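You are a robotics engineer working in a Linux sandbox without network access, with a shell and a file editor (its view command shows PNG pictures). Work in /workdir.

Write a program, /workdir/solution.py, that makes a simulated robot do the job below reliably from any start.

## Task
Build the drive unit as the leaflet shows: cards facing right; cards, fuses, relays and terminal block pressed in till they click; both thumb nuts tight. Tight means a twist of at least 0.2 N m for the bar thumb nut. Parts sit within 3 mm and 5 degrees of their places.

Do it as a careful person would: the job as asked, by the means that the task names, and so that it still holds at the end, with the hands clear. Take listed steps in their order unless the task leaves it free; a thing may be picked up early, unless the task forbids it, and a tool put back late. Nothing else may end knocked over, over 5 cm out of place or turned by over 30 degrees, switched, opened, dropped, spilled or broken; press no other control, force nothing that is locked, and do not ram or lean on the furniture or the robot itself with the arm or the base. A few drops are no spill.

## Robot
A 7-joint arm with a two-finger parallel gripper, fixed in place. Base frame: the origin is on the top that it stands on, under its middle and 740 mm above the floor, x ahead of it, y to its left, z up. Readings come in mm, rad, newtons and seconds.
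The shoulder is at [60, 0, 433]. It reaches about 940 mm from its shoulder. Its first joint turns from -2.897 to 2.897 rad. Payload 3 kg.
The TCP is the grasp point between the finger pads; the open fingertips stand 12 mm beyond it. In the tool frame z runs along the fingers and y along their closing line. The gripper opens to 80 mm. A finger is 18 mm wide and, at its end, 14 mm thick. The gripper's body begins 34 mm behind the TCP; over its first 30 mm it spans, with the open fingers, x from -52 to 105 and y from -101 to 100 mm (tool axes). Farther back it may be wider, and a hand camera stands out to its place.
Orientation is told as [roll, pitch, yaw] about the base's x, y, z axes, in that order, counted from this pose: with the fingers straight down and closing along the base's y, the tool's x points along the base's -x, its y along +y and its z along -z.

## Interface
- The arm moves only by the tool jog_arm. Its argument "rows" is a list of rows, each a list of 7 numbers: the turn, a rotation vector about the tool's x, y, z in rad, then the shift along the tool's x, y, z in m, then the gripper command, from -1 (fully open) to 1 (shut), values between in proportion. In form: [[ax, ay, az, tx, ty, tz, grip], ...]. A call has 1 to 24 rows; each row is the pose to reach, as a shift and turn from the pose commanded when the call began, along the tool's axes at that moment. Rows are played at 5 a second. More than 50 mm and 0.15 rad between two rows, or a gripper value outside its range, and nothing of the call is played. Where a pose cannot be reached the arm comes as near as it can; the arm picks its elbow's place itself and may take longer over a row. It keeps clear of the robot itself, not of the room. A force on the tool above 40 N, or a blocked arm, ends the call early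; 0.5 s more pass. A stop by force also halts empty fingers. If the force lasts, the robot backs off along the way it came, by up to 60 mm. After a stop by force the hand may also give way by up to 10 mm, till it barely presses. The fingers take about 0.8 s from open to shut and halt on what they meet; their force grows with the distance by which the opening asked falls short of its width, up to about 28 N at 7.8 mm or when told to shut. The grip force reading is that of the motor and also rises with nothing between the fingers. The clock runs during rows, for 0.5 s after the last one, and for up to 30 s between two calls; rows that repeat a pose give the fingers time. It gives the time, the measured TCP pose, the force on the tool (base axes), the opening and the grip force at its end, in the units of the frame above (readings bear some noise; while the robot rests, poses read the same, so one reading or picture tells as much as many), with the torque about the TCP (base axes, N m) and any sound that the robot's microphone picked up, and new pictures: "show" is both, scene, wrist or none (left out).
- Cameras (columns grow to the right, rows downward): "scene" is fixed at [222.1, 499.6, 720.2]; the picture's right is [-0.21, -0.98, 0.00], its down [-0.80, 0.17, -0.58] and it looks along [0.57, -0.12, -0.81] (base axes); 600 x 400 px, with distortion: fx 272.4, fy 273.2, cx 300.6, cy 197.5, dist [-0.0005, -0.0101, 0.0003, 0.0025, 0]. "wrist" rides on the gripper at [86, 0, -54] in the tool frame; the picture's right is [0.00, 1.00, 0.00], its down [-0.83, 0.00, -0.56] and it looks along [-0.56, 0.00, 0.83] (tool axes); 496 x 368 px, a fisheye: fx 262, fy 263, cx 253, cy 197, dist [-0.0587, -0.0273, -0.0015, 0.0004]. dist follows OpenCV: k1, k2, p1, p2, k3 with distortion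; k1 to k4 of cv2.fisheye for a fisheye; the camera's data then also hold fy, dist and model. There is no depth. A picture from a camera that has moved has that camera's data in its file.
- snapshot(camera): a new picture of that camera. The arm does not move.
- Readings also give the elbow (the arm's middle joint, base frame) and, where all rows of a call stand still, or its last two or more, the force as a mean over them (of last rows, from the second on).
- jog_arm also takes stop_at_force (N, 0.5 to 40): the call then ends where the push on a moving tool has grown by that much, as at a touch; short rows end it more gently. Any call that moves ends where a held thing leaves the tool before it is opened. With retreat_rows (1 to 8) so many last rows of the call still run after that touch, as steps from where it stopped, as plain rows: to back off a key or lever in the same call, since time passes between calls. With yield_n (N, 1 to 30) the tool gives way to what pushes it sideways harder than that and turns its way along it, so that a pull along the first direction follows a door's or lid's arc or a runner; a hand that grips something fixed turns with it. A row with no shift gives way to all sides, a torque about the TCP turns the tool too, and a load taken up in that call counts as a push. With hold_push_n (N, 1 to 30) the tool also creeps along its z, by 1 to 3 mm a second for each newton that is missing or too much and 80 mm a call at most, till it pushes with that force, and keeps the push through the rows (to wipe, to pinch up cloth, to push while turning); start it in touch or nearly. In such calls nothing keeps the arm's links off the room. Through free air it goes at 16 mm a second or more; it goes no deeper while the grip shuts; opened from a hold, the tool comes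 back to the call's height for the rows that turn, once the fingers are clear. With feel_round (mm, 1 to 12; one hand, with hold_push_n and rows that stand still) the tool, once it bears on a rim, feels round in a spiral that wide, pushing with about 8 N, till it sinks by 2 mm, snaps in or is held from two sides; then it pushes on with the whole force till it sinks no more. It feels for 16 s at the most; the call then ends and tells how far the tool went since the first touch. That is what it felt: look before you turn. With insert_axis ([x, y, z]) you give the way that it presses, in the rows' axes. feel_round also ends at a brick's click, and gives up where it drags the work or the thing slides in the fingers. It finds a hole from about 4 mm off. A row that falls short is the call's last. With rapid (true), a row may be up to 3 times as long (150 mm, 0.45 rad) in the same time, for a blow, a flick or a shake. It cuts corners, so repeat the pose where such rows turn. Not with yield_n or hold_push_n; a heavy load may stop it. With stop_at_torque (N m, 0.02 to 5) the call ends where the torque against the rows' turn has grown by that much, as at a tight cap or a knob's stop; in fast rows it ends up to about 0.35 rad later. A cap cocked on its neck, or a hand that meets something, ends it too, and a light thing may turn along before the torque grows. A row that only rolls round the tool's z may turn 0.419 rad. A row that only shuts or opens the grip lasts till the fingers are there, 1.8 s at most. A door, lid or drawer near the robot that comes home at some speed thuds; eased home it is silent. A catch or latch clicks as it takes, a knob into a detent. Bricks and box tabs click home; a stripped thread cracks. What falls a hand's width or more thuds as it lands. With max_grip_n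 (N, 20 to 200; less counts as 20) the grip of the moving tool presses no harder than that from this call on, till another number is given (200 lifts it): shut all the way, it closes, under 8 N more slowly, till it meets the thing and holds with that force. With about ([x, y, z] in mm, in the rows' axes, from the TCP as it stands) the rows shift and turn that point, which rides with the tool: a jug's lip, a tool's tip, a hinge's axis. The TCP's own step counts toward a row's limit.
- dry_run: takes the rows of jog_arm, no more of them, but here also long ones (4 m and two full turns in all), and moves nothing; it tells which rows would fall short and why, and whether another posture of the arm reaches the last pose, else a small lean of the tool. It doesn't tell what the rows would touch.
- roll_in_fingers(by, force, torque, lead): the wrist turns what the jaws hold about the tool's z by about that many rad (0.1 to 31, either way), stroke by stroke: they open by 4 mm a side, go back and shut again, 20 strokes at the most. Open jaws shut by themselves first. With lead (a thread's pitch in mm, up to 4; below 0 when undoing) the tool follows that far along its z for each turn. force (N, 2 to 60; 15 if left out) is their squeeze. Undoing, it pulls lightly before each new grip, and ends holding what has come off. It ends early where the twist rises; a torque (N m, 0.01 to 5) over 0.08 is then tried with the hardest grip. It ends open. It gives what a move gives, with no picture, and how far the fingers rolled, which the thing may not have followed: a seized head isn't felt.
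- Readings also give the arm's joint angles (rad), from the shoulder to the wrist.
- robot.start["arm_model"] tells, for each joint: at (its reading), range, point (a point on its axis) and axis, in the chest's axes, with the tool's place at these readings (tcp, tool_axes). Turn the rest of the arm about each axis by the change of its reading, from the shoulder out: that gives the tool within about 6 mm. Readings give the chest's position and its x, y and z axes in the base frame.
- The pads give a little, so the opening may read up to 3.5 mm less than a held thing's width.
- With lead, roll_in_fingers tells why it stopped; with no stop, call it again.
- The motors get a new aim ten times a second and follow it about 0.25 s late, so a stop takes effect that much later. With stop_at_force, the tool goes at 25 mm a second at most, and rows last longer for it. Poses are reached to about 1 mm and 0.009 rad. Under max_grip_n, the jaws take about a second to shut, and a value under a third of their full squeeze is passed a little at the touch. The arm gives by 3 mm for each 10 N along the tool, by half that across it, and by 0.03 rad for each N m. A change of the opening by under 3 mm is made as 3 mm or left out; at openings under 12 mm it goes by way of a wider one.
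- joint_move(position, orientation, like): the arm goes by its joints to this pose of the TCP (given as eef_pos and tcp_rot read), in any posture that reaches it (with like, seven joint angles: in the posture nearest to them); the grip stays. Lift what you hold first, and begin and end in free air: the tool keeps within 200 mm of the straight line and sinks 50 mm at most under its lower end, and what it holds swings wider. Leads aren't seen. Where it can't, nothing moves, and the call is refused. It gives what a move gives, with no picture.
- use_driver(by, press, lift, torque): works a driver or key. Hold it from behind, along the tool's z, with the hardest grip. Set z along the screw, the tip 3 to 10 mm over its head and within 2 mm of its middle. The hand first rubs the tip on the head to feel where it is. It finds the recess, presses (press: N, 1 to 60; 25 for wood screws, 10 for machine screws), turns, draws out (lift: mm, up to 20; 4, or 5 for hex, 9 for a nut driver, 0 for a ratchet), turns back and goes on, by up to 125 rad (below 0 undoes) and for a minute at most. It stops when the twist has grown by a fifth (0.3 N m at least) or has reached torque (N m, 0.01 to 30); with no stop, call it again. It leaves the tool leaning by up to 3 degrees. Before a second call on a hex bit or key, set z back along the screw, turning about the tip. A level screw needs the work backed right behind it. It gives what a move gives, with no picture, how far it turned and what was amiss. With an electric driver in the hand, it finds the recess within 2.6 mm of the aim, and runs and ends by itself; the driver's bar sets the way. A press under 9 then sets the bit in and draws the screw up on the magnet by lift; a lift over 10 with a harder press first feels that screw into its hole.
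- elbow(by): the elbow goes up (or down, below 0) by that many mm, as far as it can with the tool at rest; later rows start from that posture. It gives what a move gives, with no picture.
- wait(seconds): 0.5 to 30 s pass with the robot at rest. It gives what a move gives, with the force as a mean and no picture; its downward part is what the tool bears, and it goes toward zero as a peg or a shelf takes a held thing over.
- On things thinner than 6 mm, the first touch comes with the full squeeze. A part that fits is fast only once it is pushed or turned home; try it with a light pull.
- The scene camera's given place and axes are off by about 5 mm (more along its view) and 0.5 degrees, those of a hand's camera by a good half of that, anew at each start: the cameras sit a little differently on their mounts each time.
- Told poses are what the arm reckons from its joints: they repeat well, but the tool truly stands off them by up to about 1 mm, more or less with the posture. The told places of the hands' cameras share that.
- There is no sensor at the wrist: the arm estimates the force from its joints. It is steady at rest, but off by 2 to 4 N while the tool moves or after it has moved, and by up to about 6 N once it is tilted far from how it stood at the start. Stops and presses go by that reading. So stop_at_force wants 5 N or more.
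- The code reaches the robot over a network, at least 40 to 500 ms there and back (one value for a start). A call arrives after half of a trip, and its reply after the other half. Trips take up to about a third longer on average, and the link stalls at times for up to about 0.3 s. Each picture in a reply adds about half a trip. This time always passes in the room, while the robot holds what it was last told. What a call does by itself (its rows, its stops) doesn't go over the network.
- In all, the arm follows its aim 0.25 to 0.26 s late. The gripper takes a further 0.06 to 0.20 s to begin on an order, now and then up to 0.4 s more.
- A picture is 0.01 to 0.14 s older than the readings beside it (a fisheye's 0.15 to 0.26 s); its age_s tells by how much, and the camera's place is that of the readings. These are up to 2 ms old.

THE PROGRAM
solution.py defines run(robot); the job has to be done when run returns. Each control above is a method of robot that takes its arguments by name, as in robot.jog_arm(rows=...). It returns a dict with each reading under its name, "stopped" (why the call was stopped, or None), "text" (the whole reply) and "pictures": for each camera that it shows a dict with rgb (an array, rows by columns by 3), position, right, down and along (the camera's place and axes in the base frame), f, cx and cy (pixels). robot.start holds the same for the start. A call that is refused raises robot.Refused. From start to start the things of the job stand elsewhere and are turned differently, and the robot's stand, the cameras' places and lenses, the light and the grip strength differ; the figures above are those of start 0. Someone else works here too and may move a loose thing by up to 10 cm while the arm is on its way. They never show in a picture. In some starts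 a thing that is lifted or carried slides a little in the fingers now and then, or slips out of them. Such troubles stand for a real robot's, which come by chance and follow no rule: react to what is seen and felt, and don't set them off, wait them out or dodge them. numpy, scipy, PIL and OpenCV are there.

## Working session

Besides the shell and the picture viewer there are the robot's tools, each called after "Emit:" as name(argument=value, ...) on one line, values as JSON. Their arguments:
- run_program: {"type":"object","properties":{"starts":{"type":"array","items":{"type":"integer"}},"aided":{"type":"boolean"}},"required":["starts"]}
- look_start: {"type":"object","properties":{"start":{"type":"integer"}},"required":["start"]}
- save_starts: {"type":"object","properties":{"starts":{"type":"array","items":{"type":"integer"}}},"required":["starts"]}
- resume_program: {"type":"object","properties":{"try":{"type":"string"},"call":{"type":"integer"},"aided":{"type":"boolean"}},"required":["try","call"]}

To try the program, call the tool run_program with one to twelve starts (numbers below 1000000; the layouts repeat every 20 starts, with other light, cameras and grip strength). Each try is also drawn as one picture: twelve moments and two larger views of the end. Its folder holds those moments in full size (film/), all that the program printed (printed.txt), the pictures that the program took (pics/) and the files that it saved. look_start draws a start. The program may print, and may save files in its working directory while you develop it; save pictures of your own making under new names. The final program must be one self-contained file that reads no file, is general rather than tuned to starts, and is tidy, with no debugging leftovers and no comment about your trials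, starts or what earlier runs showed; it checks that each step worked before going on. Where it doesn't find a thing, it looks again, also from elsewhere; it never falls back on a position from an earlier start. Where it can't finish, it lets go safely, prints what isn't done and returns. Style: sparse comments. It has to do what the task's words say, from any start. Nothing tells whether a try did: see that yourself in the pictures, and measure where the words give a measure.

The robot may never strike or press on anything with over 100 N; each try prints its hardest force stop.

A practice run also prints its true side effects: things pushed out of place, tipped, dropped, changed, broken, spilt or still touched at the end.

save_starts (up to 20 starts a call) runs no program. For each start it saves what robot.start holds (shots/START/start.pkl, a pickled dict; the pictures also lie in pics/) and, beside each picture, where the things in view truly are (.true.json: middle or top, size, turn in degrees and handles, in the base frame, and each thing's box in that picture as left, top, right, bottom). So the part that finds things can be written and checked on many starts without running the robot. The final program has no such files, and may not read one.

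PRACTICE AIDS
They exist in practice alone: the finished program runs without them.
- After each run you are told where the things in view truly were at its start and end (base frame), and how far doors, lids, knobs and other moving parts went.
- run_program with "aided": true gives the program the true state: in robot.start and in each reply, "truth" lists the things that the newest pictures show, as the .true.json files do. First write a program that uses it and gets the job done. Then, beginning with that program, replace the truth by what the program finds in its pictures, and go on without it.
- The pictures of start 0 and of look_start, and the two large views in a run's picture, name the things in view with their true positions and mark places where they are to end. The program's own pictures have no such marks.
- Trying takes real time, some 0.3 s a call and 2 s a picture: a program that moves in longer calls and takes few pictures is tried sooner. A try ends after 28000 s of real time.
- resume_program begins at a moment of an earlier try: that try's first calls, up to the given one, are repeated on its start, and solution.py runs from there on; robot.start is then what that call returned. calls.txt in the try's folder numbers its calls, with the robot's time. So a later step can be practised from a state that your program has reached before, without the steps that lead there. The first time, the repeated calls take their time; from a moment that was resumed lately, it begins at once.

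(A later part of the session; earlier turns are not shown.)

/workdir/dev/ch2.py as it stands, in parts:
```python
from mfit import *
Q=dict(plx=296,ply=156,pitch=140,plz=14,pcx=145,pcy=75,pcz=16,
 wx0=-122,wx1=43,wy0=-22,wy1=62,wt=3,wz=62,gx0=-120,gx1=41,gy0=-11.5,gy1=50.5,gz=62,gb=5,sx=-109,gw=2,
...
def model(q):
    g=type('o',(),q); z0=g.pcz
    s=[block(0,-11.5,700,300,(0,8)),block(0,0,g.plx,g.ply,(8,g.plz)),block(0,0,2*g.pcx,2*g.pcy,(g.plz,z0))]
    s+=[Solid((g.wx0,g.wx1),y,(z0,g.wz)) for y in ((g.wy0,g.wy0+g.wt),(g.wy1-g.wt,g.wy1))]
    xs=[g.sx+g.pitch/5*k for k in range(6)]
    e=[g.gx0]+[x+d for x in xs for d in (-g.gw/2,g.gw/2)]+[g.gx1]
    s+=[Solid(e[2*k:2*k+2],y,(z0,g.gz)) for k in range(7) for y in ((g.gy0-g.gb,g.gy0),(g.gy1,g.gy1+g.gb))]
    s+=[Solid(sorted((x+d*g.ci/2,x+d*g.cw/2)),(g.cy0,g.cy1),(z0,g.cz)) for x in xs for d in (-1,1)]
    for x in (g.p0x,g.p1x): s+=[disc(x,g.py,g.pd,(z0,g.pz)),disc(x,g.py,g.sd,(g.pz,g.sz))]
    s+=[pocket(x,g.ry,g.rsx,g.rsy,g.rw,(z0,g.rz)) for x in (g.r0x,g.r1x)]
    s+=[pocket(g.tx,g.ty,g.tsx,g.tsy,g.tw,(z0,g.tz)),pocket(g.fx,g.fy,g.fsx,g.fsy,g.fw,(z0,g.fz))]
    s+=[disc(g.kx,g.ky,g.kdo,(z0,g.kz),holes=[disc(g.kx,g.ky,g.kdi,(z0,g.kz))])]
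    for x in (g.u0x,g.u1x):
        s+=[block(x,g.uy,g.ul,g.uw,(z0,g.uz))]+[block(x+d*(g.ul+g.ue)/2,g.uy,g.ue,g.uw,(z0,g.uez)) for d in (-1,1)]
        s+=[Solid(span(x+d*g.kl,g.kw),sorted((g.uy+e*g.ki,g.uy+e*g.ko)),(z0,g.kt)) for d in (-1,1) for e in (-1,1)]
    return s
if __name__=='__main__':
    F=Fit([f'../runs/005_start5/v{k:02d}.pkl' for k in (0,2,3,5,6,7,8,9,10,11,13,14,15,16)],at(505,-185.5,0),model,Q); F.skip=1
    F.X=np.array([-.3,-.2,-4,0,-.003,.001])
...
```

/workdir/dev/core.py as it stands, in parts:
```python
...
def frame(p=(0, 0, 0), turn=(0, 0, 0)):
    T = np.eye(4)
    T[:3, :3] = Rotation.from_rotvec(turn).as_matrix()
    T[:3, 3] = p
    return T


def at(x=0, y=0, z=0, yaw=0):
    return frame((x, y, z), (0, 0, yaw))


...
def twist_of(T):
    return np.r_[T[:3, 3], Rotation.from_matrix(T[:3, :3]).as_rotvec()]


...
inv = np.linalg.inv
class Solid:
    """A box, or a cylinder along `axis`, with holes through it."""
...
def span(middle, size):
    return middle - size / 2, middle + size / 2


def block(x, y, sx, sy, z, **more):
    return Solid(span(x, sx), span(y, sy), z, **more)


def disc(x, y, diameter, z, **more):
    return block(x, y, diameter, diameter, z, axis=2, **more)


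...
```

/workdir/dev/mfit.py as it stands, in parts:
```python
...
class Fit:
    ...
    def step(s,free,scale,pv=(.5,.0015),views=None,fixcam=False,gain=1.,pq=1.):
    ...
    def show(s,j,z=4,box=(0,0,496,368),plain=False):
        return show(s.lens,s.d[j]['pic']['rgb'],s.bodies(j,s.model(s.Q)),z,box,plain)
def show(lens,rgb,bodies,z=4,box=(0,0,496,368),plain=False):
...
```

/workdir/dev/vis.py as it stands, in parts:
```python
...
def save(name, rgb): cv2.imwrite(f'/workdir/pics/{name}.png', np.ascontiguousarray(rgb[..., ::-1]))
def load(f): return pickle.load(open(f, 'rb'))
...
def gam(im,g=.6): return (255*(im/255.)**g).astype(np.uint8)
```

```bash
cd /workdir; grep -E '^(-?[0-9]|out of)' runs/007_start2/printed.txt | cut -c1-260 | head -40; cd dev; python3 -c "
from vis import *
D='../runs/007_start2/'
ims=[cv2.resize(gam(load(D+f'v{k:02d}.pkl')['pic']['rgb'][20:290,90:420],.7),None,fx=2,fy=2,interpolation=cv2.INTER_CUBIC) for k in (12,14,15,3,5,9)]
save('a',np.vstack([np.hstack(ims[:3]),np.hstack(ims[3:])]))
"
```

```text
0 [561.3, 195.5, 100.6] [561.2 195.2 100. ] [0.541, 0.618, -0.14, 2.197, 0.244, 0.342, -0.588]
1 [448.6, 124.7, 70.1] [448.1 124.5  70. ] [0.271, 0.546, 0.003, 2.585, -0.173, 0.012, -1.909]
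2 [589.7, 266.1, 70.5] [589.5 265.9  70. ] [0.38, 0.78, 0.073, 1.965, -0.136, 0.4, -1.796]
3 [690.7, 348.3, 60.7] [690.6 348.7  60. ] [0.635, 1.108, -0.168, 1.325, 0.229, 0.728, -0.4]
4 [648.2, 348.7, 50.7] [648.2 348.7  50. ] [0.447, 1.019, 0.098, 1.529, -0.148, 0.6, -1.735]
5 [642.5, 360.2, 70.5] [642.5 360.   70. ] [0.332, 0.998, 0.251, 1.541, -0.356, 0.649, -2.642]
6 [623.8, 408.5, 80.5] [623.4 408.8  80. ] [0.538, 0.983, 0.103, 1.503, -0.14, 0.663, -1.651]
7 [613.5, 447.7, 80.6] [612.8 447.7  80. ] [0.812, 1.031, -0.161, 1.414, 0.216, 0.71, -0.22]
8 [559.6, 493.8, 90.1] [559.8 493.6  90. ] [0.894, 0.981, -0.136, 1.482, 0.182, 0.689, -0.105]
9 [574.0, 507.7, 90.6] [573.9 507.8  90. ] [0.695, 1.037, 0.108, 1.361, -0.141, 0.75, -1.503]
10 [559.5, 468.6, 90.4] [559.5 468.2  90. ] [0.48, 0.963, 0.311, 1.566, -0.415, 0.677, -2.585]
11 [675.1, 463.9, 61.1] [675.  463.2  60. ] [0.721, 1.314, -0.134, 0.913, 0.157, 0.922, -0.194]
12 [345.6, 75.5, 104.7] [346.2  75.  105. ] [0.286, 0.34, -0.068, 2.95, -0.154, -0.15, -1.983]
13 [326.6, 55.6, 105.0] [326.4  55.2 105. ] [1.655, 0.686, -0.951, 2.827, 1.784, 0.555, -3.348]
14 [355.1, 80.0, 110.1] [355.3  79.2 110. ] [0.236, 0.325, 0.148, 2.913, 0.463, -0.106, -3.658]
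15 [345.3, 75.9, 105.0] [346.2  75.  105. ] [0.192, 0.344, 0.169, 2.939, 0.4, -0.148, -2.923]
16 [343.5, 65.3, 104.5] [343.6  65.4 105. ] [0.094, 0.403, 0.393, 2.801, 1.335, -0.157, -2.18]
17 [264.6, 157.2, 109.6] [264.9 156.3 110. ] [1.833, 0.473, -0.737, 2.847, 1.784, 0.318, -1.948]
18 [264.3, 156.8, 109.3] [264.9 156.3 110. ] [1.799, 0.461, -0.709, 2.845, 1.791, 0.3, -3.009]
-314 58 0 would fall short: row 1, 2 (row 1: joint 4 at its end (1 is at the shoulder); short by 96.0 mm and 1.169 rad; no clear posture reaches the last pose from here)
-314 58 90 would fall short: row 1, 2 (row 1: joint 4 at its end (1 is at the shoulder); short by 96.0 mm and 0.0 rad; no clear posture reaches the last pose from here)
-314 58 179 would fall short: row 1, 2 (row 1: joint 4 at its end (1 is at the shoulder); short by 96.0 mm and 1.169 rad; no clear posture reaches the last pose from here)
-314 58 -89 would fall short: row 1, 2 (row 1: the arm would meet the robot's body; short by 96.0 mm and 2.339 rad; no clear posture reaches the last pose from here)
-259 58 0 would fall short: row 1, 2 (row 1: the arm would meet the robot's body; short by 47.0 mm and 0.908 rad; no clear posture reaches the last pose from here; it does with the tool turned by [-0.262, 0.0, 0.0] rad about the base axes)
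-259 58 90 would fall short: row 1, 2 (row 1: joint 4 at its end (1 is at the shoulder); short by 48.0 mm and 0.0 rad; another posture of the arm reaches the last pose)
-259 58 179 would fall short: row 1, 2 (row 1: the arm would meet the robot's body; short by 47.0 mm and 0.873 rad; another posture of the arm reaches the last pose)
-259 58 -89 would fall short: row 1, 2 (row 1: the arm would meet the robot's body; short by 47.0 mm and 1.78 rad; another posture of the arm reaches the last pose)
-311 -57 0 would fall short: row 1, 2 (row 1: joint 4 at its end (1 is at the shoulder); short by 71.0 mm and 0.89 rad; another posture of the arm reaches the last pose)
-311 -57 90 would fall short: row 1 (row 1: joint 4 at its end (1 is at the shoulder); short by 72.0 mm and 0.0 rad; another posture of the arm reaches the last pose)
-311 -57 179 would fall short: row 1, 2 (row 1: joint 4, 7 at its end (1 is at the shoulder); short by 73.0 mm and 0.908 rad; another posture of the arm reaches the last pose)
-311 -57 -89 would fall short: row 1, 2 (row 1: joint 4 at its end (1 is at the shoulder); short by 71.0 mm and 1.763 rad; another posture of the arm reaches the last pose)
out of reach, approached as far as the 
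out of reach, approached as far as the a
19 [272.9, 117.1, 165.3] [220.4 111.8 110. ] [2.487, 0.597, -1.452, 3.03, 1.524, 0.593, -2.808]
out of reach, approached as far as the a
out of reach, approached as far as the a
20 [272.9, 117.1, 165.3] [220.4 111.8 110. ] [2.487, 0.597, -1.452, 3.03, 1.524, 0.593, -2.808]
out of reach, approached as far as the a
out of reach, approached as far as the a
21 [272.9, 117.1, 165.3] [199.2  90.6 110. ] [2.487, 0.597, -1.452, 3.03, 1.524, 0.593, -2.808]
```

View /workdir/pics/a.png

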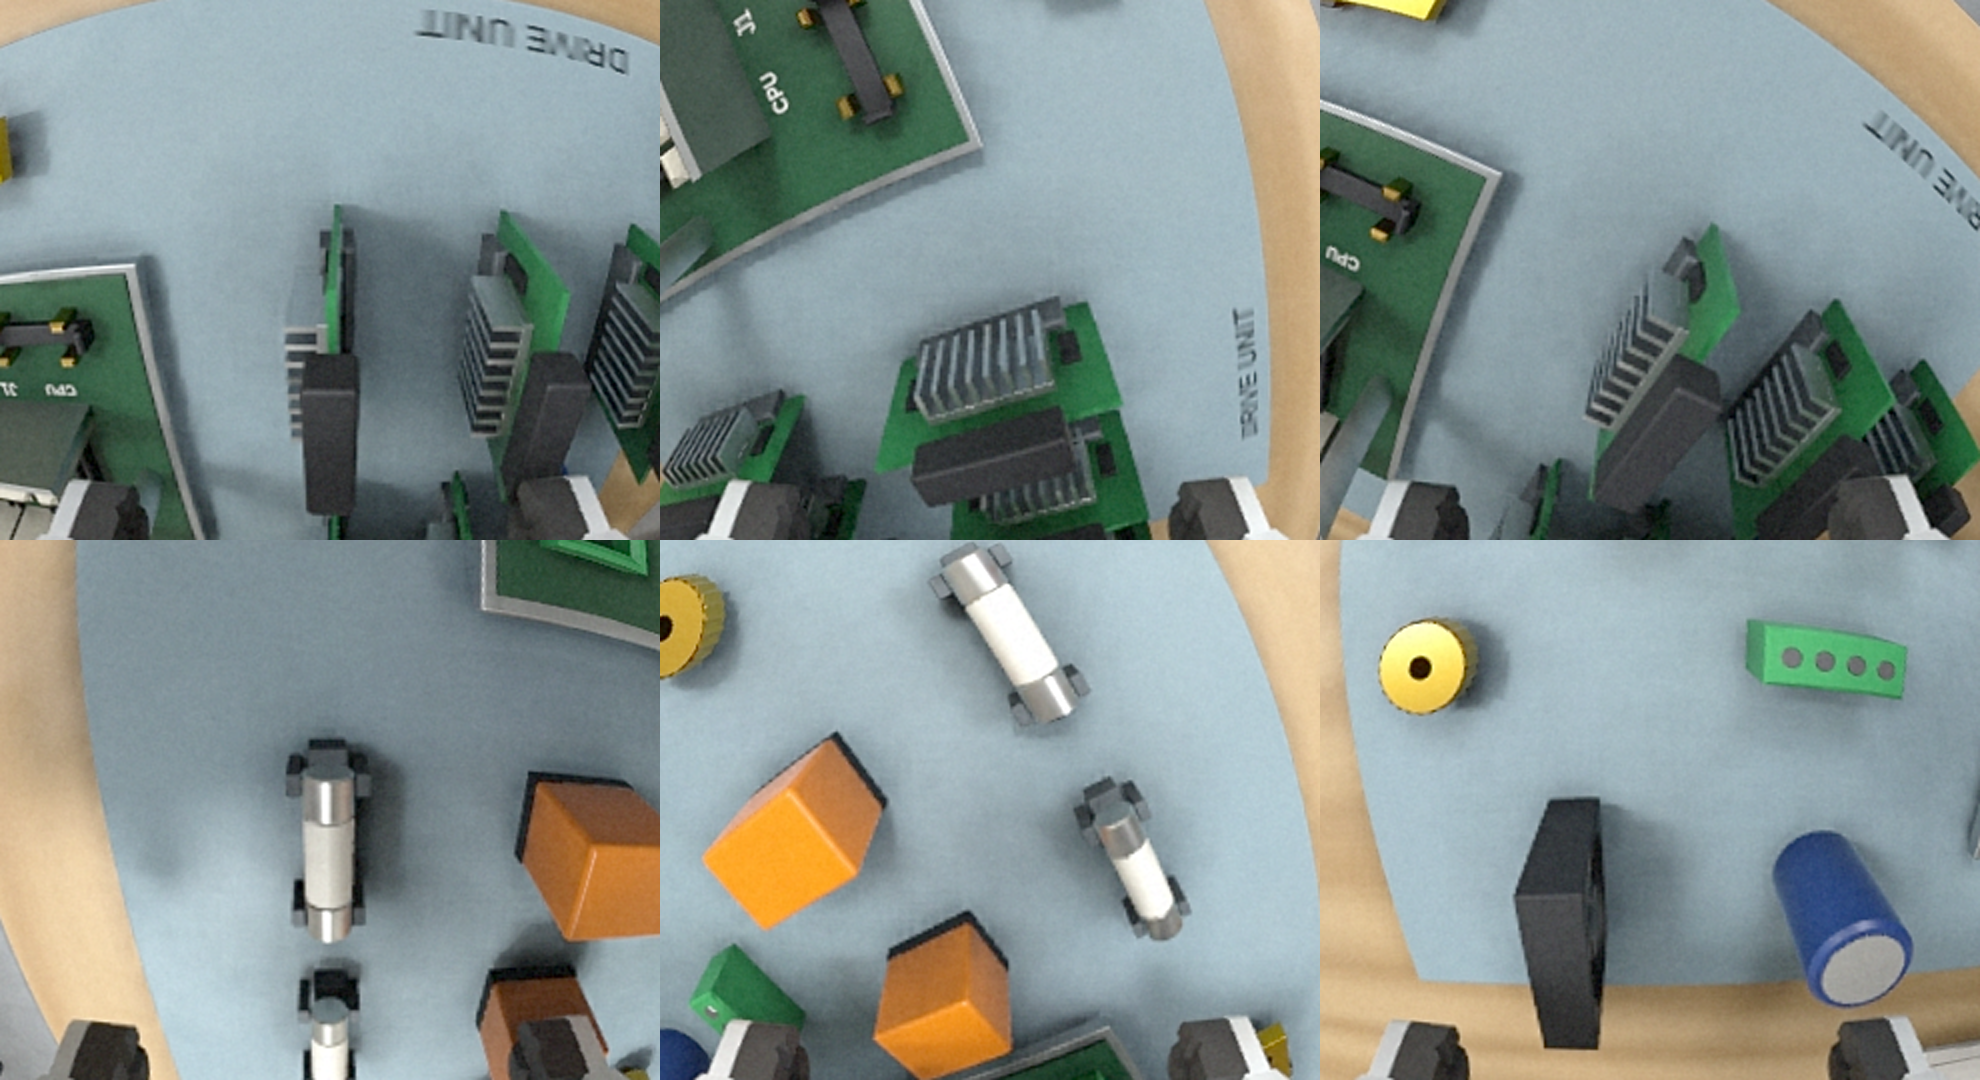

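```bash
cd /workdir/dev; export OMP_NUM_THREADS=1 OPENBLAS_NUM_THREADS=1; cat > pf.py <<'EOF'
from mfit import *
import ch2
CQ=pickle.load(open('ch5_0.pkl','rb'))[1]
CH=ch2.model(CQ)
Q=dict(bx=0,by=-12,bsx=700,bsy=300,bz=8,
 ax=0,ay=-124,al=213,aw=22,az0=16,az1=24,ah=95.5,ad=7,sx=55,sw=8,sl=30,sz=20,
 f0x=200,f1x=265,fy=-107,fz=21,fd=10,fb=9.6,fl=38,fc=10,ul=40,uw=8,uz=16,kl=15,kw=6,ki=5.3,ko=8.4,kt=19,
 r0x=195,r1x=255,ry=-47,rsx=22,rsy=28,rb=12,rbx=21,rby=27,rz=44,
 tx=215,ty=18,tsx=36,tsy=14,tz=32,tp=8,td=5,
 cx=205,cy=88,cd=30,cz=55,ctd=23,ctz=56,
 nx=280,ny=88,nsx=15,nsy=50,nz=58,
 mx=315,m0y=-47,m1y=18,md=26,mz=24,mn=14,mnd=14,mh=6)
def model(q):
    g=type('o',(),q); z=g.bz
    s=[Solid((-1e3,-999),(-1e3,-999),(0,1)),block(g.bx,g.by,g.bsx,g.bsy,(0,z))]+CH[1:]
    s+=[block(g.ax+d*g.sx,g.ay,g.sw,g.sl,(z,g.sz)) for d in (-1,1)]
    s+=[block(g.ax,g.ay,g.al,g.aw,(g.az0,g.az1),holes=[disc(g.ax+d*g.ah,g.ay,g.ad,(g.az0,g.az1)) for d in (-1,1)])]
    for x in (g.f0x,g.f1x):
        s+=[block(x,g.fy,g.ul,g.uw,(z,g.uz))]
        s+=[Solid(span(x+d*g.kl,g.kw),sorted((g.fy+e*g.ki,g.fy+e*g.ko)),(z,g.kt)) for d in (-1,1) for e in (-1,1)]
        s+=[Solid(span(x,g.fl-2*g.fc),span(g.fy,g.fb),span(g.fz,g.fb),axis=0)]+[Solid(span(x+d*(g.fl-g.fc)/2,g.fc),span(g.fy,g.fd),span(g.fz,g.fd),axis=0) for d in (-1,1)]
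    for x in (g.r0x,g.r1x): s+=[block(x,g.ry,g.rsx,g.rsy,(z,g.rb)),block(x,g.ry,g.rbx,g.rby,(g.rb,g.rz))]
    s+=[block(g.tx,g.ty,g.tsx,g.tsy,(z,g.tz))]+[disc(g.tx+g.tp*k,g.ty,g.td,(g.tz,g.tz+.1)) for k in (-1.5,-.5,.5,1.5)]
    s+=[disc(g.cx,g.cy,g.cd,(z,g.cz)),disc(g.cx,g.cy,g.ctd,(g.cz,g.ctz)),block(g.nx,g.ny,g.nsx,g.nsy,(z,g.nz))]
    for y in (g.m0y,g.m1y): s+=[disc(g.mx,y,g.mnd,(z,g.mn)),disc(g.mx,y,g.md,(g.mn,g.mz),holes=[disc(g.mx,y,g.mh,(g.mn,g.mz))])]
    return s
if __name__=='__main__':
    F=Fit([f'../runs/007_start2/v{k:02d}.pkl' for k in range(19)],at(452.6,261.7,0,np.pi/4),model,Q)
    for sc in (4,4,4,2,2,2): F.step([],sc)
    for sc in (2,2,2,1,1,1,1,1): F.step(list(Q),sc)
    print({k:round(float(v),2) for k,v in F.Q.items()}); print((F.W*U).round(1))
    pickle.dump((F.K,F.Q,F.X,F.W),open('p2.pkl','wb'))
    save('a',np.hstack([F.show(k,4,(130,10,380,260)) for k in (4,11)]))
EOF
time python3 pf.py
```

```text
4 usual 91.6 dq 0 [452.1 261.2  -0.7   0.1   2.1 786. ] [ 0.1  0.9  0.4 -4.8 -0.6  4.5] [ 0.  0. -0.  0.  0.]
4 usual 54.5 dq 0 [452.2 261.1  -1.4   3.    1.2 786. ] [-0.   1.6  0.8 -2.2 -0.1  7.3] [-0.  0. -0.  0.  0.]
4 usual 50.2 dq 0 [452.4 261.1  -1.8   3.    0.6 786.5] [-0.1  1.5  1.  -2.5 -0.2  7.5] [-0. -0. -0. -0.  0.]
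2 usual 36.8 dq 0 [452.4 261.2  -1.8   3.3   0.6 786.2] [-0.1  1.4  1.3 -1.9  0.2  7.8] [-0. -0. -0. -0. -0.]
2 usual 34.0 dq 0 [452.4 261.2  -1.6   3.    0.9 786.3] [-0.1  1.5  1.3 -1.6  0.5  8. ] [-0. -0. -0. -0. -0.]
2 usual 33.5 dq 0 [452.4 261.2  -1.4   2.9   1.1 786.3] [-0.1  1.6  1.2 -1.4  0.6  8. ] [-0. -0. -0. -0. -0.]
2 usual 33.1 dq 2.19 [452.5 261.4  -1.2   3.7   1.4 786.1] [-0.   1.5  1.3 -1.7  0.1  8.1] [-0.  0. -0.  0. -0.]
2 usual 31.4 dq 1.85 [452.5 261.4  -1.1   3.6   1.3 786.1] [-0.   1.6  1.3 -1.8  0.2  8.1] [-0.  0. -0.  0. -0.]
2 usual 30.9 dq 1.66 [452.5 261.4  -1.    3.5   1.2 786.1] [-0.   1.6  1.3 -1.7  0.2  8.2] [-0.  0. -0.  0. -0.]
1 usual 30.1 dq 0.69 [452.5 261.4  -1.    3.2   0.3 786.2] [ 0.   1.6  1.2 -2.   0.4  8.1] [-0.  0. -0. -0. -0.]
1 usual 27.9 dq 0.69 [452.4 261.4  -0.9   3.1  -0.  786.3] [ 0.   1.7  1.1 -2.1  0.5  8.1] [-0.  0. -0. -0. -0.]
1 usual 27.3 dq 0.79 [452.4 261.4  -0.7   3.   -0.2 786.3] [ 0.   1.8  1.  -2.1  0.5  8.1] [-0.  0. -0. -0. -0.]
1 usual 26.9 dq 0.69 [452.4 261.4  -0.6   2.9  -0.2 786.3] [ 0.   1.9  0.9 -2.1  0.5  8.1] [-0.  0. -0. -0. -0.]
1 usual 26.7 dq 0.53 [452.4 261.4  -0.5   3.   -0.2 786.3] [ 0.   1.9  0.8 -2.2  0.5  8.1] [-0.  0. -0. -0. -0.]
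{'bx': -0.3, 'by': -12.57, 'bsx': 698.61, 'bsy': 298.39, 'bz': 7.84, 'ax': -0.17, 'ay': -124.21, 'al': 212.63, 'aw': 21.64, 'az0': 15.93, 'az1': 23.5, 'ah': 95.58, 'ad': 7.31, 'sx': 59.56, 'sw': 8.79, 'sl': 28.83, 'sz': 15.91, 'f0x': 199.9, 'f1x': 264.98, 'fy': -107.13, 'fz': 20.76, 'fd': 9.67, 'fb': 9.95, 'fl': 37.81, 'fc': 9.18, 'ul': 43.58, 'uw': 8.01, 'uz': 15.75, 'kl': 15.99, 'kw': 4.86, 'ki': 4.61, 'ko': 8.12, 'kt': 20.62, 'r0x': 194.95, 'r1x': 255.14, 'ry': -47.1, 'rsx': 21.55, 'rsy': 27.91, 'rb': 13.26, 'rbx': 21.28, 'rby': 27.22, 'rz': 43.23, 'tx': 215.07, 'ty': 17.93, 'tsx': 35.95, 'tsy': 13.72, 'tz': 31.49, 'tp': 8.03, 'td': 4.79, 'cx': 204.91, 'cy': 88.28, 'cd': 29.64, 'cz': 54.02, 'ctd': 23.19, 'ctz': 55.88, 'nx': 280.08, 'ny': 88.14, 'nsx': 14.67, 'nsy': 49.66, 'nz': 57.43, 'mx': 315.24, 'm0y': -47.2, 'm1y': 17.99, 'md': 24.59, 'mz': 23.71, 'mn': 13.54, 'mnd': 16.86, 'mh': 6.35}
[[-0.4  0.1  0.6  1.2  1.7 -0.3]
 [ 0.3 -0.4  0.9 -1.3 -1.7  0.2]
 [ 0.3 -0.3  0.5 -1.4 -1.7 -0.3]
 [-0.1 -0.2  0.1 -0.1  0.2 -0.4]
 [ 0.  -0.1  0.2  0.3 -1.  -0.1]
 [-0.2  0.1 -0.2  0.1  0.  -0.6]
 [ 0.1  0.2  0.1  1.  -0.9 -0.9]
 [ 0.1 -0.3 -0.1 -2.2  0.  -0.9]
 [ 0.1  0.1 -0.2 -1.   0.1 -1.3]
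 [ 0.   0.2 -0.5  0.5 -0.2 -0.6]
 [-0.4 -0.2 -0.4  0.3 -0.1 -0.7]
 [ 0.1  0.2 -0.2  0.3 -0.5 -0.2]
 [ 0.4  0.   0.2  0.8  0.6  0.5]
 [ 0.7 -0.  -0.4  2.9 -1.2 -0.2]
 [-0.4  0.1 -0.  -1.2  0.8  2.3]
 [-0.1 -0.1  0.  -1.2  0.1  2. ]
 [ 0.3 -0.7 -0.2  0.2  1.3 -0.3]
 [-0.9  1.5  0.5  1.7 -0.6 -0.5]
 [-0.1 -0.2 -0.8 -1.1  3.2  2.6]]
real	1m2.813s
user	1m0.185s
sys	0m2.302s
```

View /workdir/pics/a.png

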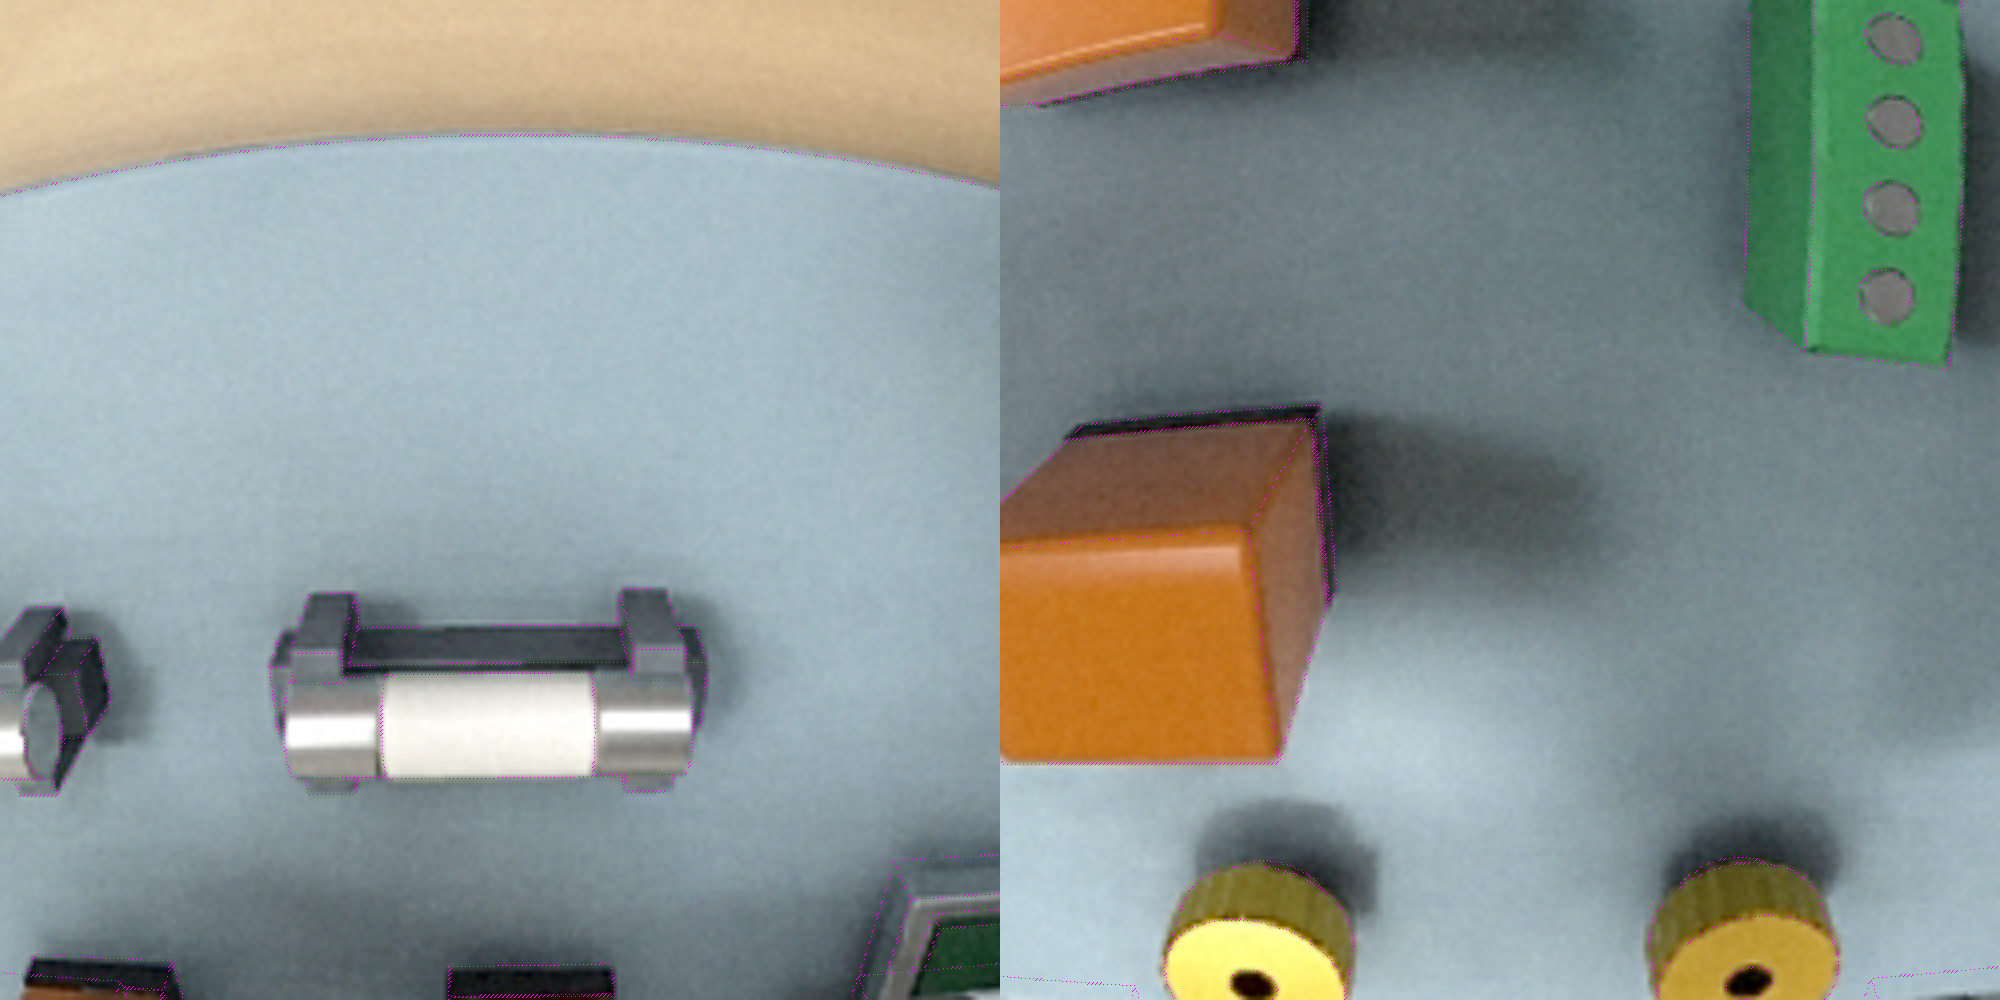

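```bash
cd /workdir/dev; export OMP_NUM_THREADS=1 OPENBLAS_NUM_THREADS=1; cat > cf.py <<'EOF'
from mfit import *
Q=dict(t=1.6,w=70,h=60,hx0=-4.5,hx1=5.5,hw=40,hz0=60,hz1=72,sx=13,sb=3,sw=36,sz0=20,sz1=48,ft=1.6,ri=1.1,ro=4,rl=50,rz=10,cy=24,cw=6,cz0=26,cz1=40,cx=2.5)
def model(q):
    g=type('o',(),q)
    s=[Solid((-1e3,-999),(-1e3,-999),(0,1)),block(0,0,g.t,g.w,(0,g.h)),Solid((g.hx0,g.hx1),span(0,g.hw),(g.hz0,g.hz1))]
    s+=[Solid((g.t/2,g.sb),span(0,g.sw),(g.sz0,g.sz1))]+[Solid((g.sb,g.sx),span((g.sw-g.ft)*(k/7-.5),g.ft),(g.sz0,g.sz1)) for k in range(8)]
    s+=[Solid(sorted((d*g.ri,d*g.ro)),span(0,g.rl),(0,g.rz)) for d in (-1,1)]
    s+=[Solid((g.t/2,g.cx),span(d*g.cy,g.cw),(g.cz0,g.cz1)) for d in (-1,1)]
    return s
if __name__=='__main__':
    K,_,X,W=pickle.load(open('p2.pkl','rb')); ks=(12,13,14,15,16)
    F=Fit([f'../runs/007_start2/v{k:02d}.pkl' for k in ks],K@frame((-211.5,-57,8),(0,.045,0)),model,Q); F.X=X; F.W=W[list(ks)]
    for sc in (2,2,2,2): F.step([],sc,pv=(.3,.001))
    for sc in (2,2,2,2,2,2,1,1,1,1,1,1,1): F.step([k for k in Q if k not in('w',)],sc,pv=(.3,.001),pq=2)
    print({k:round(float(v),2) for k,v in F.Q.items()}); print((twist_of(inv(K)@F.K)*U).round(1))
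    save('a',np.hstack([F.show(k,4,(170,110,330,290)) for k in (0,2,4)]))
EOF
python3 cf.py | tail -4 &
python3 - <<'EOF'
s=open('ch2.py').read()
s=s.replace("(8,g.plz))","(g.plb,g.plz))").replace("Q=dict(plx","Q=dict(plb=12,plx")
open('ch2.py','w').write(s)
from ch2 import *
F=Fit([f'../runs/005_start5/v{k:02d}.pkl' for k in (0,2,3,5,6,7,8,9,10,11,13,14,15,16)],at(505,-185.5,0),model,Q); F.skip=1
F.K,q,F.X,F.W,_=pickle.load(open('ch5_0.pkl','rb')); F.Q.update(q)
import io,contextlib
with contextlib.redirect_stdout(io.StringIO()):
  for sc in (1,1,1,1,1): F.step(list(Q),sc,pq=3)
print({k:round(float(v),2) for k,v in F.Q.items()})
pickle.dump((F.K,F.Q,F.X,F.W,F.L),open(f'ch5_0.pkl','wb'))
EOF
wait
```

```text
1 usual 15.6 dq 0.22 [343.6  71.5   6.9 -15.1  42.  786. ] [-0.3  1.3  0.7 -3.6  1.9  7.2] [ 0.  0. -0. -0. -0.]
1 usual 15.4 dq 0.13 [343.6  71.5   6.9 -15.   41.9 785.9] [-0.3  1.3  0.7 -3.6  1.6  7.1] [ 0.  0. -0. -0. -0.]
{'t': 2.12, 'w': 70.0, 'h': 57.59, 'hx0': -5.67, 'hx1': 5.73, 'hw': 39.5, 'hz0': 58.27, 'hz1': 71.29, 'sx': 12.08, 'sb': 4.39, 'sw': 37.69, 'sz0': 17.53, 'sz1': 45.74, 'ft': 1.54, 'ri': 1.28, 'ro': 5.42, 'rl': 52.42, 'rz': 13.69, 'cy': 24.97, 'cw': 5.79, 'cz0': 19.23, 'cz1': 35.77, 'cx': 2.76}
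[-211.2  -57.1    7.9   -0.5   44.6   -0.3]
{'plb': 11.63, 'plx': 295.73, 'ply': 155.52, 'pitch': 135.05, 'plz': 15.61, 'pcx': 143.91, 'pcy': 74.93, 'pcz': 18.38, 'wx0': -116.99, 'wx1': 42.09, 'wy0': -22.57, 'wy1': 58.7, 'wt': 3.31, 'wz': 63.82, 'gx0': -115.63, 'gx1': 40.79, 'gy0': -11.78, 'gy1': 47.9, 'gz': 61.56, 'gb': 5.7, 'sx': -104.9, 'gw': 2.48, 'cw': 8.94, 'cy0': -9.84, 'cy1': 41.98, 'cz': 25.83, 'ci': 2.71, 'p0x': -132.85, 'p1x': 58.06, 'py': 18.12, 'pd': 12.09, 'pz': 91.94, 'sd': 5.29, 'sz': 110.21, 'r0x': 11.88, 'r1x': 55.82, 'ry': -56.19, 'rsx': 23.02, 'rsy': 29.4, 'rw': 2.73, 'rz': 25.37, 'tx': 110.02, 'ty': -56.12, 'tsx': 38.01, 'tsy': 15.88, 'tw': 2.72, 'tz': 27.64, 'kx': 92.19, 'ky': 39.96, 'kdi': 31.25, 'kdo': 39.31, 'kz': 32.17, 'fx': 130.07, 'fy': 29.95, 'fsx': 17.7, 'fsy': 52.68, 'fw': 2.47, 'fz': 34.6, 'u0x': -104.93, 'u1x': -44.85, 'uy': -56.13, 'ul': 40.18, 'uw': 8.0, 'uz': 22.16, 'ue': 2.54, 'uez': 28.59, 'kl': 15.02, 'kw': 5.91, 'ki': 5.49, 'ko': 8.4, 'kt': 28.93}
```

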